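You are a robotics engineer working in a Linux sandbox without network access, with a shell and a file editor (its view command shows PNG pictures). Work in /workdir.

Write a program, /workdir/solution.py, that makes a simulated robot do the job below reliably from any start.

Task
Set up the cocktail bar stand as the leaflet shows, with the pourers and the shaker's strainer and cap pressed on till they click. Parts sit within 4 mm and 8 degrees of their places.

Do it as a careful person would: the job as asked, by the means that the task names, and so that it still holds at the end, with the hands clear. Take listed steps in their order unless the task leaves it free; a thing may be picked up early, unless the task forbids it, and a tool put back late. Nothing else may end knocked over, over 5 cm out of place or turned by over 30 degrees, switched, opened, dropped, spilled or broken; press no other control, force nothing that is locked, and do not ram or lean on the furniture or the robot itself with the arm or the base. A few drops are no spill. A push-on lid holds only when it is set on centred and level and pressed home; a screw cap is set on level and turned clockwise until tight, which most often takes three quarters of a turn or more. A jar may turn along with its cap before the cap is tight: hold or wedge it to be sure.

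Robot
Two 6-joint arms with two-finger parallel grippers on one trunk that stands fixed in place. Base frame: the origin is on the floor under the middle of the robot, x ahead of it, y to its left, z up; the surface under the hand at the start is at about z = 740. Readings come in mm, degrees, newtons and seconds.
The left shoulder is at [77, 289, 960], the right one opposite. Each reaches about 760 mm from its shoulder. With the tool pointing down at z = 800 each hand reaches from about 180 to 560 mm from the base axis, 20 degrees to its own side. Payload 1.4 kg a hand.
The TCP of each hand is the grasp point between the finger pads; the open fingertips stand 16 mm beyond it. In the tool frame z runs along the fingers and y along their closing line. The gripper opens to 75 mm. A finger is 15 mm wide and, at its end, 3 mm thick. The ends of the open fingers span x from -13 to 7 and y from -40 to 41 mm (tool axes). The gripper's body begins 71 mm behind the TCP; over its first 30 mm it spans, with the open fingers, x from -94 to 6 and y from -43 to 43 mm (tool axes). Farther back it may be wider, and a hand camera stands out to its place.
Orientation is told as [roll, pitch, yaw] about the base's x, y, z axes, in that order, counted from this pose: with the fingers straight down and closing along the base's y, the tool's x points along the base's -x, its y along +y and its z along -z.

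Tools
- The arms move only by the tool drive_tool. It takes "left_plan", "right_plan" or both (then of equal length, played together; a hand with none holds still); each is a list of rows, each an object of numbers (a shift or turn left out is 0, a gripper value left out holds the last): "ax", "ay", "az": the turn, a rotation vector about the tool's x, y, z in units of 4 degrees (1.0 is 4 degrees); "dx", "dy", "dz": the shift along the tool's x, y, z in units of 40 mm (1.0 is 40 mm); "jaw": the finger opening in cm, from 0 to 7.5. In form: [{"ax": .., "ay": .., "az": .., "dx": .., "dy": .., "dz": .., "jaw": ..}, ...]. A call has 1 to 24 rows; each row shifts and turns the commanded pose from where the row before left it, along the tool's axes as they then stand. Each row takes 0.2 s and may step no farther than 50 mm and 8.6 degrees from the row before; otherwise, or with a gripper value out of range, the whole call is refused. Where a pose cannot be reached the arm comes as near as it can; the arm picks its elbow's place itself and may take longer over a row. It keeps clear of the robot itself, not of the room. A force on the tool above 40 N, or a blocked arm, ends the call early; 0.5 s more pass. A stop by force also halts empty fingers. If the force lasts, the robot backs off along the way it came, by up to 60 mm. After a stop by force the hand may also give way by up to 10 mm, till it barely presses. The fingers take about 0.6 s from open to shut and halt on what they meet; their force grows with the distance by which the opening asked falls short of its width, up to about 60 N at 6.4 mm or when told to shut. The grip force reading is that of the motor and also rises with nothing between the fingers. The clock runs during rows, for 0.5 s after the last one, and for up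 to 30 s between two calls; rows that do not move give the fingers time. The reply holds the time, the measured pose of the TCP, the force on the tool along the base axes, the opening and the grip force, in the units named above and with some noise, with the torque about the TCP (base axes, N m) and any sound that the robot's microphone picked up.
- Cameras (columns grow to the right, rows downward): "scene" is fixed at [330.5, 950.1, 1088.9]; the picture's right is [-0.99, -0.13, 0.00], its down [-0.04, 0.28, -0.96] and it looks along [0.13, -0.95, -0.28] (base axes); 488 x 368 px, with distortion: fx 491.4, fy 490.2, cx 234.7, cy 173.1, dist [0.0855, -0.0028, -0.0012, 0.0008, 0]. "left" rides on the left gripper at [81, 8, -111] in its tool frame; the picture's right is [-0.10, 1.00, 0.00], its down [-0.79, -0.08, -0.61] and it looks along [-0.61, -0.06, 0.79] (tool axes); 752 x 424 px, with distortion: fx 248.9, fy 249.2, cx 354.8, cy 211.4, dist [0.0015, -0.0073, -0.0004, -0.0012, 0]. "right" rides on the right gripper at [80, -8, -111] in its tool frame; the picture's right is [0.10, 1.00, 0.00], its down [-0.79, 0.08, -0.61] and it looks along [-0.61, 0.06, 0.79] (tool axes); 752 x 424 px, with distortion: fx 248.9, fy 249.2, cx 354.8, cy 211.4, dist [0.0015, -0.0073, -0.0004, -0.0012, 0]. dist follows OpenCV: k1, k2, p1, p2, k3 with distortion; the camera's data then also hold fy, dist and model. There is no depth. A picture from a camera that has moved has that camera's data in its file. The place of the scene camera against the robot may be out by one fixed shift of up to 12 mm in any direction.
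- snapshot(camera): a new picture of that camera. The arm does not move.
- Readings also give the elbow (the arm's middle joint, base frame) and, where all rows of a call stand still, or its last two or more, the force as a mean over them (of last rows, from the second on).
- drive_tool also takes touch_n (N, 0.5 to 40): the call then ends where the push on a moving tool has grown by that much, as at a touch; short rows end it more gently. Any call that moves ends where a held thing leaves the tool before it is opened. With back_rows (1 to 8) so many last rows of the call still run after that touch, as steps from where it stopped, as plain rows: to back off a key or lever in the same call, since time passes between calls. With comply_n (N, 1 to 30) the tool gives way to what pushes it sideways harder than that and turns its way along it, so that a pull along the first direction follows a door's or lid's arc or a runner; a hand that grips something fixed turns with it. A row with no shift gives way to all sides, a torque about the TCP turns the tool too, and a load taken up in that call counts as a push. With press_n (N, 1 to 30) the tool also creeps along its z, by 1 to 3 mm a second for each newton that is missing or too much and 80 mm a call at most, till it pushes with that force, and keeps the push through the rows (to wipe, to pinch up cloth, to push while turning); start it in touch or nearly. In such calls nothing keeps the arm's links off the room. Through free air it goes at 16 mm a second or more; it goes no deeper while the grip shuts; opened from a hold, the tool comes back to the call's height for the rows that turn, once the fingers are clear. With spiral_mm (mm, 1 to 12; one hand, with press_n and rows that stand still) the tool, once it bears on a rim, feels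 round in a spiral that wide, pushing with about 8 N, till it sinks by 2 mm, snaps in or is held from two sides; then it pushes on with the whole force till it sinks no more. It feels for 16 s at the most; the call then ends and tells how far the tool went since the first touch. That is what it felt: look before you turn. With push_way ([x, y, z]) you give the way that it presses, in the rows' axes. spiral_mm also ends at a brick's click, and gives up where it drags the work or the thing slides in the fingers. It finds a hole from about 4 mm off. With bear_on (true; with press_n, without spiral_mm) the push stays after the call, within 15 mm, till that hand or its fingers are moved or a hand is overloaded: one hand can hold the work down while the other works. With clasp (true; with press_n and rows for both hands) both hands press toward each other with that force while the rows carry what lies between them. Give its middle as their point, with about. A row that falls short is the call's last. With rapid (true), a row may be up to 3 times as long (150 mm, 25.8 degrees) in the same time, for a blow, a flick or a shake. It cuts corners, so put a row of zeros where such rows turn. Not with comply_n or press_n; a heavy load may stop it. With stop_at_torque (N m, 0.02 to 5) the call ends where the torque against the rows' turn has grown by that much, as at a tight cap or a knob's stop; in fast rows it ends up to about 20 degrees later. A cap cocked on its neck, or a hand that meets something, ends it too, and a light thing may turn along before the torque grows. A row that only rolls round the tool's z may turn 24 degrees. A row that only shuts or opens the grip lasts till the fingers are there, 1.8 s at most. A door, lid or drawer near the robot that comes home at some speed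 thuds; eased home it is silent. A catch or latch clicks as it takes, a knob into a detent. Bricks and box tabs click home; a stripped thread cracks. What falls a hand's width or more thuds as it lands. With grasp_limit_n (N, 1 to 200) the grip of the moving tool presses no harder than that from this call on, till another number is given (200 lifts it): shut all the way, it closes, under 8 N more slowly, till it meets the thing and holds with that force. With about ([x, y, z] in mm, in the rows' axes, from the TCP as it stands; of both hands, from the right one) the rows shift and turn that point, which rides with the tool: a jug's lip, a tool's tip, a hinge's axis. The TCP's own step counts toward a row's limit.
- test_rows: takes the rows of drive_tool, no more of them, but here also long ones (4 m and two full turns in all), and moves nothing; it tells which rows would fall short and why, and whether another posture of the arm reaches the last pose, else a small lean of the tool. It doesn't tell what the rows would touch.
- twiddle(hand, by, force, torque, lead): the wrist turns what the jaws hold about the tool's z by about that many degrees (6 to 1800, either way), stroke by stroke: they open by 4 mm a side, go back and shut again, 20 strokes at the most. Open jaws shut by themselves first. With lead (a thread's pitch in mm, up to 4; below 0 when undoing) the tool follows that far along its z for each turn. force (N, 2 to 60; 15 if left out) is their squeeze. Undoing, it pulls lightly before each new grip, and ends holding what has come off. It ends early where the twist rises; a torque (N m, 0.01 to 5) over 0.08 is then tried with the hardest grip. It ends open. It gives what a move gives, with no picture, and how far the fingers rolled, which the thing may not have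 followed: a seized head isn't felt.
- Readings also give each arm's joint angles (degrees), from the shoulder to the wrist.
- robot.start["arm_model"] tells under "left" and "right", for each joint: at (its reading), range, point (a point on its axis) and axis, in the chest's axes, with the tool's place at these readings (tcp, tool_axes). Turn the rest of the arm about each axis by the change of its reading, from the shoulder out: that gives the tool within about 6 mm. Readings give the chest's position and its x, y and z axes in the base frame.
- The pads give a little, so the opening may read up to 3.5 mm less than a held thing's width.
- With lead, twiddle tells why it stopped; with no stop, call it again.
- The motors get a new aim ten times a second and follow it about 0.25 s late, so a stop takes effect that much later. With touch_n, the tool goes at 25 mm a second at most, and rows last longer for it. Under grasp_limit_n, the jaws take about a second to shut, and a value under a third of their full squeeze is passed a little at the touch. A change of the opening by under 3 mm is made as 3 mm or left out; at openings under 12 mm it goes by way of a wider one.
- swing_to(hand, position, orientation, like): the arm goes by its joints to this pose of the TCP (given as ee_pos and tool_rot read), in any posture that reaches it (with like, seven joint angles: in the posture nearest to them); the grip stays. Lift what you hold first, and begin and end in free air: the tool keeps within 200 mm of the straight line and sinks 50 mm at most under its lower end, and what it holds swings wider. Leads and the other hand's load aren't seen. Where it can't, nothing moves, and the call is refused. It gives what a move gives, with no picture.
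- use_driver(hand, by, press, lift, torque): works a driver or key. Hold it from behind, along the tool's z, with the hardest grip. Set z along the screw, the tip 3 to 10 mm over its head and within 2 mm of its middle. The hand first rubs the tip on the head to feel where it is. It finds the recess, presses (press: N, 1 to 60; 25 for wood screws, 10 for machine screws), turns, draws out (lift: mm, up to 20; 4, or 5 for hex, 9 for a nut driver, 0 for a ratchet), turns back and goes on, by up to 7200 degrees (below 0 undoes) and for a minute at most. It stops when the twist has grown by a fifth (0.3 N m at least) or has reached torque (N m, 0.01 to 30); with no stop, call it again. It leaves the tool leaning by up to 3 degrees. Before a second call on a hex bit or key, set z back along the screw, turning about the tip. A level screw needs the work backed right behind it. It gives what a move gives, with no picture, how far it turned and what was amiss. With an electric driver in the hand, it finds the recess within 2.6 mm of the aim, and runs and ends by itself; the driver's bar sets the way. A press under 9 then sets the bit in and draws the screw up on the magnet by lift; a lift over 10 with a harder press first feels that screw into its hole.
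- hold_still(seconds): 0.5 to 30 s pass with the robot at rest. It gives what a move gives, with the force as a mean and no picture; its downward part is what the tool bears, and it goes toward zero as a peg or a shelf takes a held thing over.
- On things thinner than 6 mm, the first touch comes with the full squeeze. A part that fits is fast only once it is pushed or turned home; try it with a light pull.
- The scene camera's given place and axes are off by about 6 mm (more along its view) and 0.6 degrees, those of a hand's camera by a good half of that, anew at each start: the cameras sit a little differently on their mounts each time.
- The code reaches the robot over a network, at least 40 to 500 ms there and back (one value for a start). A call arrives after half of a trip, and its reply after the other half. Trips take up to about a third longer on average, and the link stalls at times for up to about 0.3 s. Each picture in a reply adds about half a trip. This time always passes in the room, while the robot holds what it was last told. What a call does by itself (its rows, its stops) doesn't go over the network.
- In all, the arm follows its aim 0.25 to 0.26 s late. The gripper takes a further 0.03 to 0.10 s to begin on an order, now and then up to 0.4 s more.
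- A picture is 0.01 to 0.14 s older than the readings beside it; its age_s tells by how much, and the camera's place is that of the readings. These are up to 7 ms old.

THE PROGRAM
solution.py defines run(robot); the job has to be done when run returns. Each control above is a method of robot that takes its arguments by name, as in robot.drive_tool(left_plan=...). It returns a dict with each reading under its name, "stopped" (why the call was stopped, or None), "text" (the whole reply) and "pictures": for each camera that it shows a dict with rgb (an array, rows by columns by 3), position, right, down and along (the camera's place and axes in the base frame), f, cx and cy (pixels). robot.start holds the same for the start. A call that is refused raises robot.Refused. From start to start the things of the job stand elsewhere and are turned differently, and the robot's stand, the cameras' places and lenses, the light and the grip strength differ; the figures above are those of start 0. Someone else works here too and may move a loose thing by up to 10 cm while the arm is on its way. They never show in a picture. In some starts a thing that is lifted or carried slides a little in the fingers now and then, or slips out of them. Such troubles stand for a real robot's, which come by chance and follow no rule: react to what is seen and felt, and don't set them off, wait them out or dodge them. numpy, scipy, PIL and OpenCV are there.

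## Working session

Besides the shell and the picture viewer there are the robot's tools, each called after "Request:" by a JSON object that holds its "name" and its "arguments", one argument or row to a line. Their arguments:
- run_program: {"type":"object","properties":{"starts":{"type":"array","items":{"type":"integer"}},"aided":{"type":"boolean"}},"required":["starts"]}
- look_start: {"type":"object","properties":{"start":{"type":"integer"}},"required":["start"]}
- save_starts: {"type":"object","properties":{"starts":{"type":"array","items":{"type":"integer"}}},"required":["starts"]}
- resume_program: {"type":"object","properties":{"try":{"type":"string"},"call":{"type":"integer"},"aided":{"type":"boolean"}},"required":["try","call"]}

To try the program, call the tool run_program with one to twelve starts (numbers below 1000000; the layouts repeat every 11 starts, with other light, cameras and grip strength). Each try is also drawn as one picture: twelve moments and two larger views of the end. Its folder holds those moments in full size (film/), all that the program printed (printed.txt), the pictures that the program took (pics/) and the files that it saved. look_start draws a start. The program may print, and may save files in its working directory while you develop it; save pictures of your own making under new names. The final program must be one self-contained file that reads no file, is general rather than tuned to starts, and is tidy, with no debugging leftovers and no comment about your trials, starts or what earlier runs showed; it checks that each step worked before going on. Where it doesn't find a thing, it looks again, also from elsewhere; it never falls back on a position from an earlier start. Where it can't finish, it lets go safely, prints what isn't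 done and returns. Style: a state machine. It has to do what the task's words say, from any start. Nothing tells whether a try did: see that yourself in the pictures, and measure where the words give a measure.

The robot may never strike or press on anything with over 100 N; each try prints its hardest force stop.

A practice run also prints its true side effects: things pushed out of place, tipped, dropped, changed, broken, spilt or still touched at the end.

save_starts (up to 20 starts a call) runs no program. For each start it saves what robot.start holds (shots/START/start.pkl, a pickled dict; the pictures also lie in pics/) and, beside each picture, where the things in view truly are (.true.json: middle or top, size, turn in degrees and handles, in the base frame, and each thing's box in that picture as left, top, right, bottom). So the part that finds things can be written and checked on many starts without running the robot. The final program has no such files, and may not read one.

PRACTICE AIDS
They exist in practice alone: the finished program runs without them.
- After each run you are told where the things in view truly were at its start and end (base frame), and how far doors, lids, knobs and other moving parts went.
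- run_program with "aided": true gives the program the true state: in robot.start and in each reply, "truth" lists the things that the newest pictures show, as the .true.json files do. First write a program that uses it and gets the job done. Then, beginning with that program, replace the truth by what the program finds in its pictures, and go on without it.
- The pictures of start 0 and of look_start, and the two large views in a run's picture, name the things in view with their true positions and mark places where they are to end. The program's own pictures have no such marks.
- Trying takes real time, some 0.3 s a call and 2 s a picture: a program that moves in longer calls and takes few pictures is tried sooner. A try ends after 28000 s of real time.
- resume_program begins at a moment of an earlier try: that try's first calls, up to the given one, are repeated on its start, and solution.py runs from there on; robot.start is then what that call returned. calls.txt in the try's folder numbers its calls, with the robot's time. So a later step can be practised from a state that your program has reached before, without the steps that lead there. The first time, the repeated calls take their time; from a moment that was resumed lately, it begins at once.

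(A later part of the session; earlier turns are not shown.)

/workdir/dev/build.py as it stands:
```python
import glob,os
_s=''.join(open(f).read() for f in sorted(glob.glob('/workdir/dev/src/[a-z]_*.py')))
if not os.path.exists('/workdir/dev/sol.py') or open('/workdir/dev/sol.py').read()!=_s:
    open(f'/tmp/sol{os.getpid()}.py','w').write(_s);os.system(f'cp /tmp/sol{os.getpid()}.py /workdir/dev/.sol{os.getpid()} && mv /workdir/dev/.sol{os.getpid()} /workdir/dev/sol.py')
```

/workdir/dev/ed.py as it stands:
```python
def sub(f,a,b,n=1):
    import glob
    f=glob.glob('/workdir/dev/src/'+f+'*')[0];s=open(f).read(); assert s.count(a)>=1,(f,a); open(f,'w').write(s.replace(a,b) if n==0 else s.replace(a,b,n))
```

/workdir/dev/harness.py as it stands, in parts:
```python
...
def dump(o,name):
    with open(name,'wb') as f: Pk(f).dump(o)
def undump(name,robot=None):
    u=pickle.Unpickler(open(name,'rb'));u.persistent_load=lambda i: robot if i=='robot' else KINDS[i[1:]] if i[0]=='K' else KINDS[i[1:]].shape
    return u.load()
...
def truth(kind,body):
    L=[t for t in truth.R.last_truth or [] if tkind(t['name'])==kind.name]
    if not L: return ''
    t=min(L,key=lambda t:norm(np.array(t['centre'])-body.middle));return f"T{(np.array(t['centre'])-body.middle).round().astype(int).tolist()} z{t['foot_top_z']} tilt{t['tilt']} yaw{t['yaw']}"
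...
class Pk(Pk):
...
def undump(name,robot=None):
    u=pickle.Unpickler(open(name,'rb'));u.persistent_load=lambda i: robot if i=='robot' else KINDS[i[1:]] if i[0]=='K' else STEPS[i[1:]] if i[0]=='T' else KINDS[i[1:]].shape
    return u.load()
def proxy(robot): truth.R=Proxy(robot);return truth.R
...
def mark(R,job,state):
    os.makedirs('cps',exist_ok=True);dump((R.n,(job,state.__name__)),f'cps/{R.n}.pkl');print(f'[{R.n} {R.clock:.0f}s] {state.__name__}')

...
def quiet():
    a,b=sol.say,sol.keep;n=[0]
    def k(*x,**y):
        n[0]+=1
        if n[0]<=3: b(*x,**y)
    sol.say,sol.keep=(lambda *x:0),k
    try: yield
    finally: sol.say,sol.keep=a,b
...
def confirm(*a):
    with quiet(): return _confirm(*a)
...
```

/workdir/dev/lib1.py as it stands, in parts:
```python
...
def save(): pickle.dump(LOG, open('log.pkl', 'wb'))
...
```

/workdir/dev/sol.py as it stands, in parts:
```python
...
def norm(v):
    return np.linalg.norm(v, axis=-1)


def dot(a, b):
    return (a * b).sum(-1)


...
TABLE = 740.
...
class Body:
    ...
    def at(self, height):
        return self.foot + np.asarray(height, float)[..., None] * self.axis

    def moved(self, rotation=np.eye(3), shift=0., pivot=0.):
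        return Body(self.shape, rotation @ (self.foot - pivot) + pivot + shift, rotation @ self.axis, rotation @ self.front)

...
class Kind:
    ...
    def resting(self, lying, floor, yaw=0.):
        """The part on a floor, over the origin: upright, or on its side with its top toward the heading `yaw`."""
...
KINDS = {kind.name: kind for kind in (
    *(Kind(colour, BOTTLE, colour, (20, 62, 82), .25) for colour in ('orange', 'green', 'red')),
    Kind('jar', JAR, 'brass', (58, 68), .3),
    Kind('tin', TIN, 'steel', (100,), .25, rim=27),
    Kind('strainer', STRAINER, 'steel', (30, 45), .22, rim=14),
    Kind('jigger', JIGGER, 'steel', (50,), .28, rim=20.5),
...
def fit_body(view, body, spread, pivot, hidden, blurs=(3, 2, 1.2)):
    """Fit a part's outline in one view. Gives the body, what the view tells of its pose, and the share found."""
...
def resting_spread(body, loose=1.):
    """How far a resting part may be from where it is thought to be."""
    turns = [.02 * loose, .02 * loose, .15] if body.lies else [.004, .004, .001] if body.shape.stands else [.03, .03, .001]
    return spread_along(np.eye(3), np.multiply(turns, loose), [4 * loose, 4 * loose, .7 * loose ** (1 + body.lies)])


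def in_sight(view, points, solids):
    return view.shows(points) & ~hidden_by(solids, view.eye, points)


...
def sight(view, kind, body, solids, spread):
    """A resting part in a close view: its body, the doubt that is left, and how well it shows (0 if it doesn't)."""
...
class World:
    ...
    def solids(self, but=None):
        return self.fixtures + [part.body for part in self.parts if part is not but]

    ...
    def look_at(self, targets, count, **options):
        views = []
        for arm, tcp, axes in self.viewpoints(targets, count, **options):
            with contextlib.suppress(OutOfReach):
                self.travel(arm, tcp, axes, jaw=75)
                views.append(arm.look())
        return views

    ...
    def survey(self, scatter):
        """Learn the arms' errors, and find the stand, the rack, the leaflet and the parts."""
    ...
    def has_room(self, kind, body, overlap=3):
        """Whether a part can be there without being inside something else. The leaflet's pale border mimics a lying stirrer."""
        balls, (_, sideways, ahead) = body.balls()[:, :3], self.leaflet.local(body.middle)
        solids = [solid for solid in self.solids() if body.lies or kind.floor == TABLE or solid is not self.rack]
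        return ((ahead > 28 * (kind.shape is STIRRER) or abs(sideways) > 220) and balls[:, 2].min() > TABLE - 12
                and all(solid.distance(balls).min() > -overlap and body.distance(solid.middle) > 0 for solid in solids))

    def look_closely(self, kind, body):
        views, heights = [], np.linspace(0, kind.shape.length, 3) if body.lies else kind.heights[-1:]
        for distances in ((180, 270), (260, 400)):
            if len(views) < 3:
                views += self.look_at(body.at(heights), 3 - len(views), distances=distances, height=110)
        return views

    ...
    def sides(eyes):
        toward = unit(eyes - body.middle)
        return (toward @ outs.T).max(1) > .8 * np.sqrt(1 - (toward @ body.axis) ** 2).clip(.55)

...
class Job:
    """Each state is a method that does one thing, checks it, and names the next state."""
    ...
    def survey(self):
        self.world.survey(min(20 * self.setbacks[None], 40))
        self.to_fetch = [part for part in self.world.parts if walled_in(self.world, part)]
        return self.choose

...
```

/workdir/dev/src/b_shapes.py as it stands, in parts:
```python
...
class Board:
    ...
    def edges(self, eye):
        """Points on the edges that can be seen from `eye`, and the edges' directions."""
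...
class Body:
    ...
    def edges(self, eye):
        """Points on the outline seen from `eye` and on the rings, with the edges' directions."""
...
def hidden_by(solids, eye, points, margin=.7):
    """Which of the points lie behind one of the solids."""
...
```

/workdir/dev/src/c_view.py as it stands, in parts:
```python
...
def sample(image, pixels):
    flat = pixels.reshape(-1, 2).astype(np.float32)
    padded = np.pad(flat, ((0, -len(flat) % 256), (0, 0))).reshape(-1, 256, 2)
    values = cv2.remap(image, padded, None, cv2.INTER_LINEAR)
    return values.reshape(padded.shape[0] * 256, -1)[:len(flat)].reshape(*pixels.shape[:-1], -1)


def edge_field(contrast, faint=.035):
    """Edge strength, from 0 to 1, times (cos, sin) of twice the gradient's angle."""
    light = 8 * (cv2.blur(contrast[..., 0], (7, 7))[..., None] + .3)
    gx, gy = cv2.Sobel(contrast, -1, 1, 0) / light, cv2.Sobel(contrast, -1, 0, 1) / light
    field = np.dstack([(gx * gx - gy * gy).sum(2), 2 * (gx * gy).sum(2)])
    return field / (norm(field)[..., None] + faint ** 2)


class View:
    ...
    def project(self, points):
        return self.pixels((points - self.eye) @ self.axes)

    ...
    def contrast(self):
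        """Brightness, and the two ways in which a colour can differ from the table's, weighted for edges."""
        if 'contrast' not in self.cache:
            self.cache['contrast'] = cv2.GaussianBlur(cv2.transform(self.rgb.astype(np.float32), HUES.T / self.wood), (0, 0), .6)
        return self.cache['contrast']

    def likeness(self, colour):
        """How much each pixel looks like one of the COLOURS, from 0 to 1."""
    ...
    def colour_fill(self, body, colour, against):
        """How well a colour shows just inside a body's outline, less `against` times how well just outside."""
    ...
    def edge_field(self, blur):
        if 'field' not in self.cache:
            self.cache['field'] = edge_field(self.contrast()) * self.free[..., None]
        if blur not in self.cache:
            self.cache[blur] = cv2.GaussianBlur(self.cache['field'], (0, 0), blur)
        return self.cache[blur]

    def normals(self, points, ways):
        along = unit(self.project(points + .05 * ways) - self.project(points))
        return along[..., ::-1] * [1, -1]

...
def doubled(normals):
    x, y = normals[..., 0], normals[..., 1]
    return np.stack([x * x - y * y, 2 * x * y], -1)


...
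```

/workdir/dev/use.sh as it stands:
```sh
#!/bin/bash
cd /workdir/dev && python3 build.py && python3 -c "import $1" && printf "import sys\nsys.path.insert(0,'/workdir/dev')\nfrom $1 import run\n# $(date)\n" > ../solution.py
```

View /workdir/v/a.jpg

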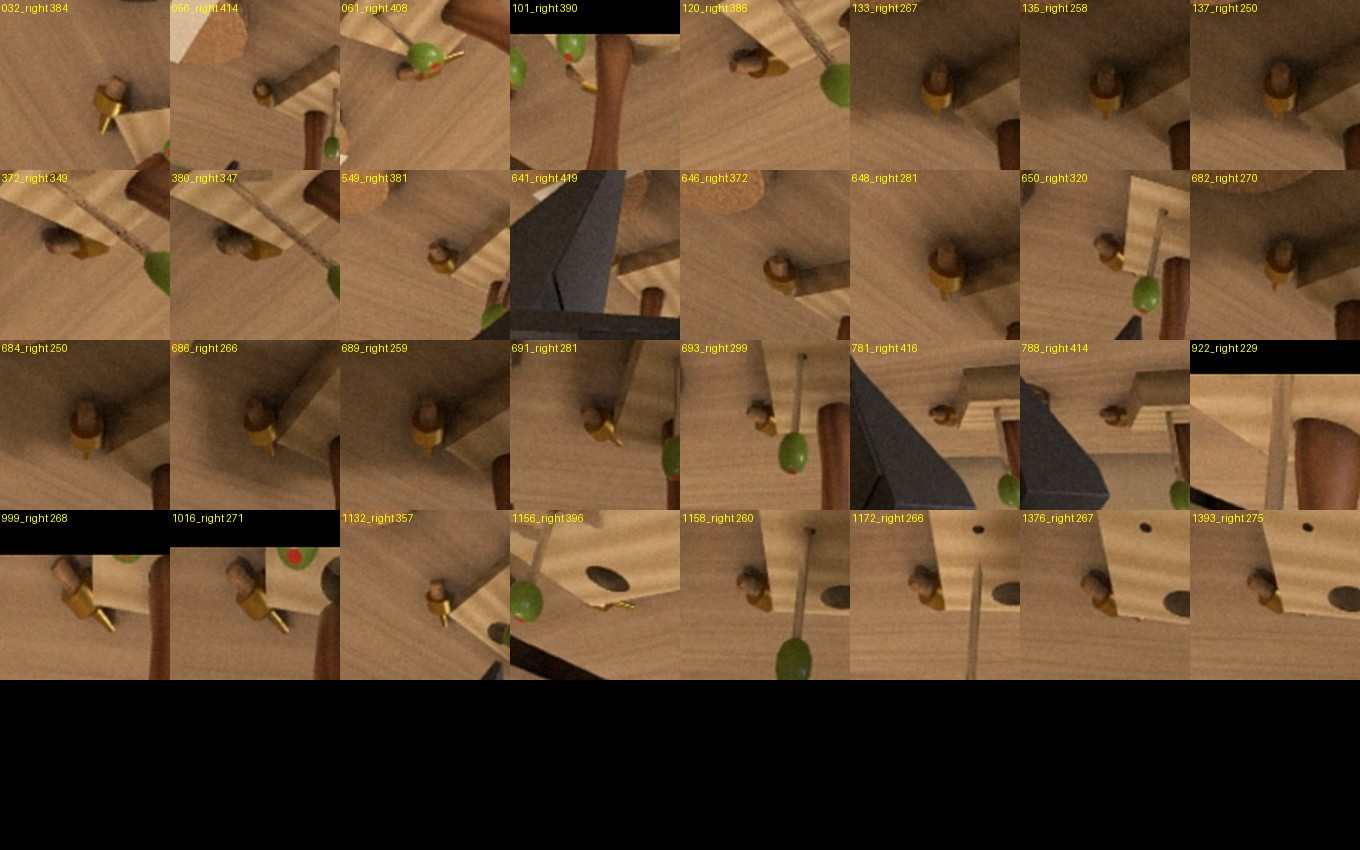

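```bash
cd /workdir/dev; grep -n "look_at(\|viewpoints(\|look_closely(" src/*.py | cut -c1-200; sed -n 40,75p harness.py | cut -c1-220; sed -n '/^def spot_check/,/^def /p;/^def sight_label/,/^def /p' src/*.py; sed -n '/def likeness/,/def edge_field/p' src/c_view.py; sed -n '/def colour_fill/,/^$/p' src/c_view.py; grep -n "brass" src/c_view.py src/b_shapes.py
```

```text
src/i_world.py:114:    def viewpoints(self, targets, count, earlier=(), distances=(190, 280), height=30, sides=None):
src/i_world.py:145:    def look_at(self, targets, count, **options):
src/i_world.py:147:        for arm, tcp, axes in self.viewpoints(targets, count, **options):
src/i_world.py:196:        more = self.look_at(self.free_cells(self.area, 24), 14, earlier=views, distances=(280, 350), height=165)
src/i_world.py:226:                views += self.look_at(cells, count, earlier=views, distances=(height + 90, height + 170), height=height)
src/i_world.py:246:    def look_closely(self, kind, body):
src/i_world.py:250:                views += self.look_at(body.at(heights), 3 - len(views), distances=distances, height=110)
src/i_world.py:265:                close = self.look_closely(kind, body)
src/j_handle.py:114:    views = world.look_at(body.at(LABEL_HEIGHTS.mean()) + body.shape.radius * outs, 2, distances=(170, 260), height=70, sides=sides)
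src/l_machine.py:394:        views = world.look_closely(part.kind, part.body)
src/l_machine.py:440:        views = parts and world.look_at(tops, 5, distances=(190, 270), height=110)
def truth_of(R,kind,near=None):
    L=[t for t in R.last_truth or [] if tkind(t['name'])==kind]
    if near is not None: L=sorted(L,key=lambda t:norm(np.array(t['centre'])-near))[:1]
    return [(t['centre'],'tilt',t['tilt'],'yaw',t['yaw'],t['foot_top_z']) for t in L]

def ang(R): return np.degrees(turn_of(R))
def perr(arm,tcp,axes,point=np.zeros(3)):
    p,A=arm.pose;return (p+A@point-tcp-axes@point).round(1),ang(A@axes.T).round(1)
def truth(kind,body):
    L=[t for t in truth.R.last_truth or [] if tkind(t['name'])==kind.name]
    if not L: return ''
    t=min(L,key=lambda t:norm(np.array(t['centre'])-body.middle));return f"T{(np.array(t['centre'])-body.middle).round().astype(int).tolist()} z{t['foot_top_z']} tilt{t['tilt']} yaw{t['yaw']}"
def say(*a): print(*a)
for _k in ('ang','perr','truth','say','keep'): setattr(sol,_k,globals()[_k])
class Pk(Pk):
    def persistent_id(s,o):
        if isinstance(o,Step): return 'T'+o.name
        if isinstance(o,Shape) and not any(k.shape is o for k in KINDS.values()): return None
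        return super().persistent_id(o)
def undump(name,robot=None):
    u=pickle.Unpickler(open(name,'rb'));u.persistent_load=lambda i: robot if i=='robot' else KINDS[i[1:]] if i[0]=='K' else STEPS[i[1:]] if i[0]=='T' else KINDS[i[1:]].shape
    return u.load()
def proxy(robot): truth.R=Proxy(robot);return truth.R
def resume(R,run,n):
    R.n,(job,state)=undump(f'/workdir/runs/{run}/cps/{n}.pkl',R);return job,getattr(job,state)
def mark(R,job,state):
    os.makedirs('cps',exist_ok=True);dump((R.n,(job,state.__name__)),f'cps/{R.n}.pkl');print(f'[{R.n} {R.clock:.0f}s] {state.__name__}')

def summary(R,job):
    pickle.dump(R.log,open('truthlog.pkl','wb'))
    print('setbacks',{k:v for k,v in job.setbacks.items() if v},'calls',R.n,'clock',R.clock)
    print('.'*2400)
import contextlib
@contextlib.contextmanager
def quiet():
    a,b=sol.say,sol.keep;n=[0]
def spot_check(world, part, view, slack):
    """The resting part as a close view shows it; None unless it is there within `slack` mm."""
    height, spread = part.kind.heights[-1], resting_spread(part.body)
    ray = unit(part.body.at(height) - view.eye)
    # A level view cannot tell how far off the part is.
    spread[3:5, 3:5] -= spread[3, 3] * np.outer(ray[:2], ray[:2]) * np.clip(.95 - 4 * ray[2] ** 2, 0, 1)
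    seen, _, found = sight(view, part.kind, part.body, world.solids(part), spread)
    return seen if found and norm(seen.at(height) - part.body.at(height)) < slack else None


def from_hand(arm, view):
def sight_label(world, part):
    """The bottle, facing as close views of its label's edges show."""
    body = part.body
    outs = heading(np.array([-LABEL_REACH, LABEL_REACH])) @ body.axes.T

    def sides(eyes):
        toward = unit(eyes - body.middle)
        return (toward @ outs.T).max(1) > .8 * np.sqrt(1 - (toward @ body.axis) ** 2).clip(.55)

    views = world.look_at(body.at(LABEL_HEIGHTS.mean()) + body.shape.radius * outs, 2, distances=(170, 260), height=70, sides=sides)
    for view in views:
        seen = spot_check(world, part, view, 10) or body
        view.eye = view.eye + body.middle - seen.middle
        say('    label view', ang(find_label([view], body, world.solids(part), 4).axes @ body.axes.T))  #dbg
    return find_label(views, body, world.solids(part), 4) if views else body


def find_place(world, part, spot, held, view):
    def likeness(self, colour):
        """How much each pixel looks like one of the COLOURS, from 0 to 1."""
        if colour not in self.cache:
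            image = self.contrast()
            hue = image[..., 1:] / (image[..., :1] + .1)
            *centre, wide, high = COLOURS[colour]
            match = np.exp(-.5 * (((hue - np.float32(centre)) / np.float32([wide, high])) ** 2).sum(2))
            self.cache[colour] = cv2.GaussianBlur(match / (match + .25) * 1.25 * self.free, (0, 0), 1.2)
        return self.cache[colour]

    def colour_fill(self, body, colour, against):
        """How well a colour shows just inside a body's outline, less `against` times how well just outside."""
        if colour == 'steel':
            return .25
        mask, band, (height, radius) = np.zeros_like(self.free), np.ones((15, 15), np.uint8), body.shape.profile.T
        rings = self.project(body.at(height)[:, None] + radius[:, None, None] * heading(np.arange(24) * np.pi / 12) @ body.axes.T)
        for pair in zip(rings, rings[1:]):
            cv2.fillConvexPoly(mask, cv2.convexHull(np.vstack(pair).round().astype(np.int32)), 1)
        inside, outside = (mask - cv2.erode(mask, band)) * self.free, (cv2.dilate(mask, band) - mask) * self.free
        return (self.likeness(colour) * (inside / (inside.sum() + 30) - against * outside / (outside.sum() + 30))).sum()

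    def edge_field(self, blur):
    def colour_fill(self, body, colour, against):
        """How well a colour shows just inside a body's outline, less `against` times how well just outside."""
        if colour == 'steel':
            return .25
        mask, band, (height, radius) = np.zeros_like(self.free), np.ones((15, 15), np.uint8), body.shape.profile.T
        rings = self.project(body.at(height)[:, None] + radius[:, None, None] * heading(np.arange(24) * np.pi / 12) @ body.axes.T)
        for pair in zip(rings, rings[1:]):
            cv2.fillConvexPoly(mask, cv2.convexHull(np.vstack(pair).round().astype(np.int32)), 1)
        inside, outside = (mask - cv2.erode(mask, band)) * self.free, (cv2.dilate(mask, band) - mask) * self.free
        return (self.likeness(colour) * (inside / (inside.sum() + 30) - against * outside / (outside.sum() + 30))).sum()

src/b_shapes.py:259:           'brass': (.2, .62, .15, .18), 'olive': (-.35, .42, .2, .2), 'walnut': (.45, .36, .14, .14),
src/b_shapes.py:286:    Kind('jar', JAR, 'brass', (58, 68), .3),
src/b_shapes.py:294:    Kind('pourer', POURER, 'brass', (18,), .14, count=3, lies=True))}
```

```bash
cd /workdir/dev; cat > e_tmp.py <<'E'
from ed import sub
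sub('i', """height=30, sides=None):
        \"\"\"Arms and tool poses that together show the target points best, given the earlier views.\"\"\"""",
"""height=30, sides=None, spacing=0):
        \"\"\"Arms and tool poses, `spacing` mm apart or more, that together show the target points best, given the earlier views.\"\"\"""")
sub('i', """        for _ in range(count):
            best = (worth""", """        for view in earlier:
            worth *= norm(eyes - view.eye) >= spacing
        while len(chosen) < count and worth.any():
            best = (worth""")
sub('i', """            worth *= np.minimum(norm(eyes - eyes[best]) / 120, 1)
""", """            apart = norm(eyes - eyes[best])
            worth *= np.minimum(apart / 120, 1) * (apart >= spacing)
""")
sub('i', """    def look_closely(self, kind, body):
""", """    def look_closely(self, kind, body):
        \"\"\"Three views from different sides. At the edge of the arms' reach, some of them have to be from farther off.\"\"\"
""")
sub('i', "3 - len(views), distances=distances, height=110)", "3 - len(views), earlier=views, distances=distances, height=110, spacing=90)")
E
./py e_tmp.py; rm e_tmp.py
cat > x19.py <<'E'
from harness import *
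import harness
def old_look(self,kind,body):
    views, heights = [], np.linspace(0, kind.shape.length, 3) if body.lies else kind.heights[-1:]
    for distances in ((180, 270), (260, 400)):
        if len(views) < 3:
            views += self.look_at(body.at(heights), 3 - len(views), distances=distances, height=110)
    return views
def run(robot):
    R=proxy(robot);job=Job(R);job.survey();w=job.world
    print('LOST',[k.name for k,_ in w.lost],'rack',w.rack.origin,w.rack.yaw*57.3)
    mark(R,job,job.choose)
    kind=KINDS['pourer']
    part=[p for p in w.parts if p.kind is kind and norm(p.body.middle-[657,-378,750])<20]
    if part: body=part[0].body;w.parts.remove(part[0])
    else:
        body=kind.resting(True,TABLE,np.radians(39));body=body.moved(shift=([656,-376,0]-body.middle)*[1,1,0])
    print('room',w.has_room(kind,body))
    for name,look in (('old',old_look),('new',World.look_closely),('new',World.look_closely)):
        views=look(w,kind,body)
        dump((views,body,w.solids()),f'close_{name}_{R.n}.pkl')
        with quiet():
            each=[round(sight(v,kind,body,w.solids(),resting_spread(body,1))[2],2) for v in views]
            s,b=confirm(views,kind,body,w.solids())
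        print('RESULT',name,round(s,2),each,[v.eye.round().tolist() for v in views],truth(kind,b))
    print('.'*2400)
E
./use.sh x19; sed -n 75,90p harness.py
```

```text
    a,b=sol.say,sol.keep;n=[0]
    def k(*x,**y):
        n[0]+=1
        if n[0]<=3: b(*x,**y)
    sol.say,sol.keep=(lambda *x:0),k
    try: yield
    finally: sol.say,sol.keep=a,b
sol.quiet=quiet
_confirm=sol.confirm
def confirm(*a):
    with quiet(): return _confirm(*a)
sol.confirm=confirm
```

Request:
{"name": "run_program", "arguments": {
  "starts": [315,18,304],
  "aided": true
}}

```text
start 315: the program ran to its end; ended at 241 s after 124 calls; force stops 0; side effects: none; picture: runs/062_start315/film.png
truly, at the start (base frame, mm): orange bitters bottle middle [357.0, -38.0, 787.0], turned 77.0 degrees; green bitters bottle middle [454.0, 409.0, 787.0], turned -166.0 degrees; red bitters bottle middle [493.0, 290.0, 787.0], turned 93.0 degrees; olive pick middle [579.0, -303.0, 789.0], turned -95.0 degrees; olive pick middle [575.0, -347.0, 789.0], turned -95.0 degrees; olive pick middle [646.0, -156.0, 789.0], turned -95.0 degrees; olive pick middle [639.0, -201.0, 789.0], turned -95.0 degrees; steel stirrer middle [638.0, -264.0, 819.0], turned -95.0 degrees; wooden muddler middle [630.0, -330.0, 815.0], turned -95.0 degrees; olive jar middle [300.0, 66.0, 774.0], turned -106.0 degrees; steel jigger middle [316.0, 365.0, 765.0], turned -80.0 degrees; shaker tin middle [638.0, 0.0, 790.0], turned -155.0 degrees; brass pourer middle [380.0, -357.0, 750.0], turned -73.0 degrees; brass pourer middle [657.0, -378.0, 750.0], turned 39.0 degrees; brass pourer middle [463.0, -415.0, 750.0], turned 110.0 degrees; shaker strainer middle [366.0, -191.0, 762.0], turned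 172.0 degrees
truly, at the end (base frame, mm): orange bitters bottle middle [357.0, -38.0, 787.0], turned 77.0 degrees; red bitters bottle middle [493.0, 290.0, 787.0], turned 93.0 degrees; olive pick middle [579.0, -303.0, 789.0], turned -95.0 degrees; olive pick middle [575.0, -347.0, 789.0], turned -95.0 degrees; olive pick middle [646.0, -156.0, 789.0], turned -95.0 degrees; olive pick middle [639.0, -201.0, 789.0], turned -95.0 degrees; steel stirrer middle [638.0, -264.0, 819.0], turned -95.0 degrees; wooden muddler middle [630.0, -330.0, 815.0], turned -95.0 degrees; olive jar middle [300.0, 66.0, 774.0], turned -106.0 degrees; steel jigger middle [316.0, 365.0, 765.0], turned -80.0 degrees; shaker tin middle [638.0, 0.0, 790.0], turned -155.0 degrees; brass pourer middle [380.0, -357.0, 750.0], turned -73.0 degrees; brass pourer middle [657.0, -378.0, 750.0], turned 39.0 degrees; brass pourer middle [463.0, -415.0, 750.0], turned 110.0 degrees; shaker strainer middle [366.0, -191.0, 762.0], turned 172.0 degrees; shaker cap middle [369.0, -443.0, 752.0], turned 114.0 degrees
927.0], [432.0, -387.0, 924.0], [443.0, -217.0, 914.0]] T[4, -2, 0] z[740.0, 760.0] tilt90 yaw39.0
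................................................................................................................................................................................................................................................................................................................................................................................................................................................................................................................................................................................................................................................................................................................................................................................................................................................................................................................................................................................................................................................................................................................................................................................................................................................................................................................................................................................................................................................................................................................................................................................................................................................................................................................................................................................................................................................................................................................................................................................................................................................................................................................................................................................................................................................................................................................................................................................................................................................................................................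

start 18: the program ran to its end; ended at 257 s after 128 calls; force stops 0; side effects: none; picture: runs/062_start18/film.png
truly, at the start (base frame, mm): orange bitters bottle middle [357.0, -38.0, 787.0], turned 77.0 degrees; green bitters bottle middle [454.0, 409.0, 787.0], turned -166.0 degrees; red bitters bottle middle [493.0, 290.0, 787.0], turned 93.0 degrees; olive pick middle [579.0, -303.0, 789.0], turned -95.0 degrees; olive pick middle [575.0, -347.0, 789.0], turned -95.0 degrees; olive pick middle [646.0, -156.0, 789.0], turned -95.0 degrees; olive pick middle [639.0, -201.0, 789.0], turned -95.0 degrees; steel stirrer middle [638.0, -264.0, 819.0], turned -95.0 degrees; wooden muddler middle [630.0, -330.0, 815.0], turned -95.0 degrees; olive jar middle [300.0, 66.0, 774.0], turned -106.0 degrees; steel jigger middle [316.0, 365.0, 765.0], turned -80.0 degrees; shaker tin middle [638.0, 0.0, 790.0], turned -155.0 degrees; brass pourer middle [380.0, -357.0, 750.0], turned -73.0 degrees; brass pourer middle [657.0, -378.0, 750.0], turned 39.0 degrees; brass pourer middle [463.0, -415.0, 750.0], turned 110.0 degrees; shaker strainer middle [366.0, -191.0, 762.0], turned 172.0 degrees
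truly, at the end (base frame, mm): orange bitters bottle middle [357.0, -38.0, 787.0], turned 77.0 degrees; green bitters bottle middle [454.0, 409.0, 787.0], turned -166.0 degrees; red bitters bottle middle [493.0, 290.0, 787.0], turned 93.0 degrees; olive pick middle [579.0, -303.0, 789.0], turned -95.0 degrees; olive pick middle [575.0, -347.0, 789.0], turned -95.0 degrees; olive pick middle [646.0, -156.0, 789.0], turned -95.0 degrees; olive pick middle [639.0, -201.0, 789.0], turned -95.0 degrees; steel stirrer middle [638.0, -264.0, 819.0], turned -95.0 degrees; wooden muddler middle [630.0, -330.0, 815.0], turned -95.0 degrees; olive jar middle [300.0, 66.0, 774.0], turned -106.0 degrees; steel jigger middle [316.0, 365.0, 765.0], turned -80.0 degrees; shaker tin middle [638.0, 0.0, 790.0], turned -155.0 degrees; brass pourer middle [657.0, -378.0, 750.0], turned 39.0 degrees; drying block middle [611.0, -248.0, 753.0], turned -95.0 degrees; banded pack of coasters middle [590.0, -480.0, 752.0], turned -90.0 degrees; bar stand middle [500.0, 50.0, 756.0], turned -90.0 degrees
896.0], [427.0, -387.0, 889.0], [453.0, -280.0, 918.0]] T[1, -1, 3] z[740.0, 760.0] tilt90 yaw39.0
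................................................................................................................................................................................................................................................................................................................................................................................................................................................................................................................................................................................................................................................................................................................................................................................................................................................................................................................................................................................................................................................................................................................................................................................................................................................................................................................................................................................................................................................................................................................................................................................................................................................................................................................................................................................................................................................................................................................................................................................................................................................................................................................................................................................................................................................................................................................................................................................................................................................................................................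

start 304: the program ran to its end; ended at 223 s after 120 calls; force stops 0; side effects: none; picture: runs/062_start304/film.png
truly, at the start (base frame, mm): orange bitters bottle middle [357.0, -38.0, 787.0], turned 77.0 degrees; green bitters bottle middle [454.0, 409.0, 787.0], turned -166.0 degrees; red bitters bottle middle [493.0, 290.0, 787.0], turned 93.0 degrees; olive pick middle [579.0, -303.0, 789.0], turned -95.0 degrees; olive pick middle [575.0, -347.0, 789.0], turned -95.0 degrees; olive pick middle [646.0, -156.0, 789.0], turned -95.0 degrees; olive pick middle [639.0, -201.0, 789.0], turned -95.0 degrees; steel stirrer middle [638.0, -264.0, 819.0], turned -95.0 degrees; wooden muddler middle [630.0, -330.0, 815.0], turned -95.0 degrees; olive jar middle [300.0, 66.0, 774.0], turned -106.0 degrees; steel jigger middle [316.0, 365.0, 765.0], turned -80.0 degrees; shaker tin middle [638.0, 0.0, 790.0], turned -155.0 degrees; brass pourer middle [380.0, -357.0, 750.0], turned -73.0 degrees; brass pourer middle [657.0, -378.0, 750.0], turned 39.0 degrees; brass pourer middle [463.0, -415.0, 750.0], turned 110.0 degrees; shaker strainer middle [366.0, -191.0, 762.0], turned 172.0 degrees
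truly, at the end (base frame, mm): orange bitters bottle middle [357.0, -38.0, 787.0], turned 77.0 degrees; green bitters bottle middle [454.0, 409.0, 787.0], turned -166.0 degrees; red bitters bottle middle [493.0, 290.0, 787.0], turned 93.0 degrees; olive pick middle [579.0, -303.0, 789.0], turned -95.0 degrees; olive pick middle [575.0, -347.0, 789.0], turned -95.0 degrees; olive pick middle [646.0, -156.0, 789.0], turned -95.0 degrees; olive pick middle [639.0, -201.0, 789.0], turned -95.0 degrees; steel stirrer middle [638.0, -264.0, 819.0], turned -95.0 degrees; wooden muddler middle [630.0, -330.0, 815.0], turned -95.0 degrees; olive jar middle [300.0, 66.0, 774.0], turned -106.0 degrees; steel jigger middle [316.0, 365.0, 765.0], turned -80.0 degrees; shaker tin middle [638.0, 0.0, 790.0], turned -155.0 degrees; brass pourer middle [380.0, -357.0, 750.0], turned -73.0 degrees; brass pourer middle [657.0, -378.0, 750.0], turned 39.0 degrees; brass pourer middle [463.0, -415.0, 750.0], turned 110.0 degrees; shaker strainer middle [366.0, -191.0, 762.0], turned 172.0 degrees
913.0], [414.0, -356.0, 896.0], [475.0, -262.0, 987.0]] T[-1, 0, 2] z[740.0, 760.0] tilt90 yaw39.0
...................................................................................................................................................................................................................................................................................................................................................................................................................................................................................................................................................................................................................................................................................................................................................................................................................................................................................................................................................................................................................................................................................................................................................................................................................................................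.............................................................................................................................................................................................................................................................................................................................................................................................................................................................................................................................................................................................................................................................................................................................................................................................................................................................................................................................................................................................................................................................................................................................................................................................................................................
```

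```bash
cd /workdir/runs; for s in 315 18 304; do echo == $s; grep -E -A1 "candidate pourer \[ ?6" 062_start$s/printed.txt | cut -c1-140; grep -E "LOST|RESULT|room" 062_start$s/printed.txt | cut -c1-220; done; ls 062_start315
```

```text
== 315
  candidate pourer [ 657.2 -375.2  749.8] [0.7 0.7 0. ] 0.92 T[0, -3, 0] z[740.0, 760.0] tilt90 yaw39.0
  confirmed 0.0 [ 654.  -376.9  749.6] [ 0.8  0.6 -0. ] T[3, -1, 0] z[740.0, 760.0] tilt90 yaw39.0
LOST ['pourer'] rack [ 610. -247.  764.] -4.5003314762673785
room True
RESULT old 0.0 [np.float64(0.0), np.float64(0.0), np.float64(0.24)] [[496.0, -551.0, 902.0], [519.0, -508.0, 898.0], [444.0, -465.0, 897.0]] T[3, -1, 1] z[740.0, 760.0] tilt90 yaw39.0
RESULT new 0.47 [np.float64(0.15), np.float64(0.17), np.float64(0.0)] [[455.0, -490.0, 903.0], [406.0, -370.0, 903.0], [442.0, -245.0, 921.0]] T[2, -2, 4] z[740.0, 760.0] tilt90 yaw39.0
RESULT new 0.0 [np.float64(0.0), np.float64(0.39), np.float64(-0.0)] [[499.0, -492.0, 927.0], [432.0, -387.0, 924.0], [443.0, -217.0, 914.0]] T[4, -2, 0] z[740.0, 760.0] tilt90 yaw39.0
== 18
  candidate pourer [ 654.9 -375.4  749.8] [0.7 0.7 0. ] 1.02 T[2, -3, 0] z[740.0, 760.0] tilt90 yaw39.0
  confirmed 0.61 [ 655.4 -375.9  748.6] [ 0.8  0.6 -0. ] T[2, -2, 1] z[740.0, 760.0] tilt90 yaw39.0
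LOST [] rack [ 610. -247.  764.] -4.5003314762673785
room True
RESULT old 0.71 [np.float64(0.19), np.float64(0.4), np.float64(0.11)] [[483.0, -481.0, 925.0], [422.0, -449.0, 895.0], [512.0, -548.0, 894.0]] T[0, -1, 3] z[740.0, 760.0] tilt90 yaw39.0
RESULT new 0.53 [np.float64(0.25), np.float64(0.29), np.float64(0.0)] [[471.0, -467.0, 912.0], [470.0, -564.0, 905.0], [448.0, -308.0, 916.0]] T[-1, -1, 1] z[740.0, 760.0] tilt90 yaw39.0
RESULT new 0.53 [np.float64(0.14), np.float64(0.37), np.float64(0.0)] [[485.0, -518.0, 896.0], [427.0, -387.0, 889.0], [453.0, -280.0, 918.0]] T[1, -1, 3] z[740.0, 760.0] tilt90 yaw39.0
== 304
  candidate pourer [ 654.9 -375.2  749.8] [0.7 0.7 0. ] 0.99 T[2, -3, 0] z[740.0, 760.0] tilt90 yaw39.0
  confirmed 0.57 [ 654.5 -377.   748.4] [ 0.8  0.6 -0. ] T[2, -1, 2] z[740.0, 760.0] tilt90 yaw39.0
LOST [] rack [ 610. -247.  764.] -4.5003314762673785
room True
RESULT old 0.98 [np.float64(0.35), np.float64(0.21), np.float64(0.41)] [[453.0, -510.0, 900.0], [492.0, -522.0, 908.0], [472.0, -460.0, 948.0]] T[-1, -2, 2] z[740.0, 760.0] tilt90 yaw39.0
RESULT new 0.78 [np.float64(0.23), np.float64(0.42), np.float64(0.0)] [[497.0, -489.0, 897.0], [454.0, -412.0, 928.0], [435.0, -298.0, 912.0]] T[1, -2, 3] z[740.0, 760.0] tilt90 yaw39.0
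RESULT new 0.85 [np.float64(0.38), np.float64(0.29), np.float64(0.15)] [[465.0, -476.0, 913.0], [414.0, -356.0, 896.0], [475.0, -262.0, 987.0]] T[-1, 0, 2] z[740.0, 760.0] tilt90 yaw39.0
calls.txt
close_new_117.pkl
close_new_124.pkl
close_old_111.pkl
cps
film
film.png
pics
printed.txt
solution.py
views
```

```bash
cd /workdir/dev; sed -n '/^class View/,/def likeness/p' src/c_view.py; sed -n '/def edge_field/,/^$/p' src/c_view.py; sed -n '/^def edge_field/,/^$/p' src/c_view.py; grep -n "^POURER" -A2 src/b_shapes.py; cat > t50.py <<'E'
from harness import *
import glob
from PIL import Image,ImageDraw
class R0: last_truth=None;n=0
truth.R=R0
kind=KINDS['pourer'];ims=[]
sol.keep=lambda *a,**k:0;sol.say=lambda *a:0
for f in sorted(glob.glob('/workdir/runs/062_start315/close_*.pkl'))+sorted(glob.glob('/workdir/runs/062_start18/close_*.pkl')):
    views,body,solids=undump(f)
    for v in views:
        seen,_,_=fit_body(v,body,resting_spread(body,1),body.at(18),lambda p:hidden_by(solids,v.eye,p),(4,3,2,1.2))
        p,w=seen.edges(v.eye);g=in_sight(v,p,solids)
        o=dot(sample(v.edge_field(1.2),v.project(p[g])),doubled(v.normals(p[g],w[g]))) if g.sum() else np.zeros(1)
        c=v.project(seen.at(np.array([18.])))[0];img=v.contrast();hue=img[...,1:]/(img[...,:1]+.1)
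        print(f[14:],v.eye.round(),'seen',g.sum(),len(g),'outline',round(o.sum()/max(g.sum(),len(g)/3),2),'fill',round(v.colour_fill(seen,'brass',.4),2),'hue',[round(float(x),2) for x in hue[int(c[1]),int(c[0])]],'shift',(seen.middle-body.middle).round(1))
        box=(int(c[0])-40,int(c[1])-40,int(c[0])+40,int(c[1])+40)
        a=Image.fromarray(np.uint8(np.clip(v.rgb if v.rgb.max()>2 else v.rgb*255,0,255))).crop(box).resize((160,160),Image.BICUBIC)
        d=ImageDraw.Draw(a)
        for q in v.project(p[g]): d.point(((q[0]-box[0]+.5)*2,(q[1]-box[1]+.5)*2),fill='cyan')
        b=Image.fromarray(np.uint8(255*v.likeness('brass').clip(0,1))).crop(box).resize((160,160))
        ims.append((a,b))
S=Image.new('RGB',(160*9,640))
for i,(a,b) in enumerate(ims): S.paste(a,(i%9*160,i//9*320));S.paste(b,(i%9*160,i//9*320+160))
S.save('/workdir/v/a.jpg',quality=92)
E
./py t50.py
```

```text
class View:
    """A picture of a hand's camera, with the best estimate of where the camera was."""

    def __init__(self, picture, side, joints, opening):
        self.rgb = np.ascontiguousarray(picture['rgb'][..., :3])
        self.focal = np.array([picture['f'], picture.get('fy', picture['f'])])
        self.centre = np.array([picture['cx'], picture['cy']])
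        self.lens = np.array(picture.get('dist', np.zeros(5)))
        self.side, self.joints, self.opening = side, joints, opening
        self.eye = self.axes = self.free = self.wood = None
        self.cache = {}

    def like(self, rgb):
        """Another picture of the same camera, with nothing masked."""
        other = copy.copy(self)
        other.rgb, other.free, other.cache = rgb, np.ones_like(self.free), {}
        return other

    def pixels(self, local):
        xy = local[..., :2] / np.maximum(local[..., 2:], 1.)
        x, y = xy[..., 0], xy[..., 1]
        r2 = np.minimum(x * x + y * y, 4.)
        k1, k2, p1, p2, k3 = self.lens
        gain = 1 + r2 * (k1 + r2 * (k2 + r2 * k3))
        return self.centre + self.focal * np.stack([x * gain + 2 * p1 * x * y + p2 * (r2 + 2 * x * x),
                                                    y * gain + 2 * p2 * x * y + p1 * (r2 + 2 * y * y)], -1)

    def project(self, points):
        return self.pixels((points - self.eye) @ self.axes)

    def mask_hand(self, mount_place, mount_axes):
        free = np.zeros(self.rgb.shape[:2], np.uint8)
        free[1:-1, 1:-1] = 1
        for piece in hand_outline(self.opening):
            corners = self.pixels((piece - mount_place) @ mount_axes)
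            cv2.fillConvexPoly(free, cv2.convexHull(corners.round().astype(np.int32)), 0)
        self.free = cv2.erode(free, np.ones((7, 7), np.uint8))

    def shows(self, points):
        column, row = np.moveaxis(self.project(points).round(), -1, 0)
        height, width = self.free.shape
        inside = self.free[row.clip(0, height - 1).astype(int), column.clip(0, width - 1).astype(int)] > 0
        return inside & (unit(points - self.eye) @ self.axes[:, 2] > .4)

    def learn_wood(self):
        """The table's colour in this picture; all other colours are told against it."""
        grid = np.mgrid[200:700:20, -500:560:20, TABLE:TABLE + 1].reshape(3, -1).T
        seen = self.shows(grid)
        colours = (sample(self.rgb, self.project(grid[seen])) if seen.sum() > 30 else self.rgb[::8, ::8].reshape(-1, 3)) + 1.
        colours = colours[colours.sum(1) >= np.percentile(colours.sum(1), 35)]
        self.wood = np.median(colours, 0)

    def contrast(self):
        """Brightness, and the two ways in which a colour can differ from the table's, weighted for edges."""
        if 'contrast' not in self.cache:
            self.cache['contrast'] = cv2.GaussianBlur(cv2.transform(self.rgb.astype(np.float32), HUES.T / self.wood), (0, 0), .6)
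        return self.cache['contrast']

    def likeness(self, colour):
def edge_field(contrast, faint=.035):
    """Edge strength, from 0 to 1, times (cos, sin) of twice the gradient's angle."""
    light = 8 * (cv2.blur(contrast[..., 0], (7, 7))[..., None] + .3)
    gx, gy = cv2.Sobel(contrast, -1, 1, 0) / light, cv2.Sobel(contrast, -1, 0, 1) / light
    field = np.dstack([(gx * gx - gy * gy).sum(2), 2 * (gx * gy).sum(2)])
    return field / (norm(field)[..., None] + faint ** 2)

    def edge_field(self, blur):
        if 'field' not in self.cache:
            self.cache['field'] = edge_field(self.contrast()) * self.free[..., None]
        if blur not in self.cache:
            self.cache[blur] = cv2.GaussianBlur(self.cache['field'], (0, 0), blur)
        return self.cache[blur]

def edge_field(contrast, faint=.035):
    """Edge strength, from 0 to 1, times (cos, sin) of twice the gradient's angle."""
    light = 8 * (cv2.blur(contrast[..., 0], (7, 7))[..., None] + .3)
    gx, gy = cv2.Sobel(contrast, -1, 1, 0) / light, cv2.Sobel(contrast, -1, 0, 1) / light
    field = np.dstack([(gx * gx - gy * gy).sum(2), 2 * (gx * gy).sum(2)])
    return field / (norm(field)[..., None] + faint ** 2)

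250:POURER = Shape([(0, 4.8), (11.2, 5), (11.3, 9.8), (23, 9.8), (29.5, 3.2), (45, 1.9)],
251-               [(0, 4.8), (11.2, 5), (11.3, 9.8), (23, 9.8), (45, 1.9)])
252-MUDDLER = Shape([(0, 12), (25, 12), (50, 8), (80, 7.2), (100, 8.6), (125, 11), (132, 11), (138, 9.5), (142, 6.5)],
062_start315/close_new_117.pkl [ 455. -490.  903.] seen 114 114 outline 0.41 fill 0.15 hue [0.49, 0.57] shift [ 0.6 -0.9 -0.1]
062_start315/close_new_117.pkl [ 406. -370.  903.] seen 114 116 outline 0.2 fill 0.36 hue [0.43, 0.57] shift [-4.3 -2.1 -0.3]
062_start315/close_new_117.pkl [ 442. -245.  921.] seen 86 132 outline 0.13 fill 0.13 hue [-0.07, -0.01] shift [-2.6 -1.  -0.1]
062_start315/close_new_124.pkl [ 499. -492.  927.] seen 118 118 outline 0.44 fill 0.04 hue [0.77, 0.74] shift [ 1.1 -0.3 -0. ]
062_start315/close_new_124.pkl [ 432. -387.  924.] seen 124 130 outline 0.38 fill 0.46 hue [0.62, 0.97] shift [-3.4 -0.2 -0.2]
062_start315/close_new_124.pkl [ 443. -217.  914.] seen 54 134 outline -0.03 fill 0.03 hue [-0.03, 0.04] shift [ 0.5  5.6 -0.1]
062_start315/close_old_111.pkl [ 496. -551.  902.] seen 114 114 outline 0.43 fill 0.02 hue [0.57, 0.61] shift [ 2.3 -1.1 -0.1]
062_start315/close_old_111.pkl [ 519. -508.  898.] seen 116 116 outline 0.47 fill 0.0 hue [0.74, 0.75] shift [ 1.1 -1.6 -0.1]
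062_start315/close_old_111.pkl [ 444. -465.  897.] seen 116 116 outline 0.4 fill 0.24 hue [0.5, 0.5] shift [-2.3 -1.1 -0.4]
062_start18/close_new_121.pkl [ 471. -467.  912.] seen 116 116 outline 0.47 fill 0.21 hue [0.55, 0.58] shift [-0.8 -0.7 -0.1]
062_start18/close_new_121.pkl [ 470. -564.  905.] seen 114 114 outline 0.45 fill 0.25 hue [0.38, 0.41] shift [ 3.3 -0.4 -0. ]
062_start18/close_new_121.pkl [ 448. -308.  916.] seen 69 132 outline 0.11 fill 0.09 hue [-0.24, 0.4] shift [-2.9  0.1 -0.1]
062_start18/close_new_128.pkl [ 485. -518.  896.] seen 114 114 outline 0.49 fill 0.11 hue [0.46, 0.52] shift [ 1.5 -2.  -0.1]
062_start18/close_new_128.pkl [ 427. -387.  889.] seen 114 120 outline 0.42 fill 0.35 hue [0.6, 0.88] shift [-2.3 -1.2 -0.2]
062_start18/close_new_128.pkl [ 453. -280.  918.] seen 67 132 outline 0.22 fill 0.1 hue [-0.04, 0.5] shift [ 0.4 -2.8 -0. ]
062_start18/close_old_115.pkl [ 483. -481.  925.] seen 118 118 outline 0.47 fill 0.16 hue [0.67, 0.75] shift [ 0.5 -0.9 -0.1]
062_start18/close_old_115.pkl [ 422. -449.  895.] seen 116 116 outline 0.44 fill 0.36 hue [0.32, 0.36] shift [-0.9 -1.5 -0.2]
062_start18/close_old_115.pkl [ 512. -548.  894.] seen 114 114 outline 0.47 fill 0.09 hue [0.52, 0.61] shift [ 1.5 -1.1 -0.1]
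```

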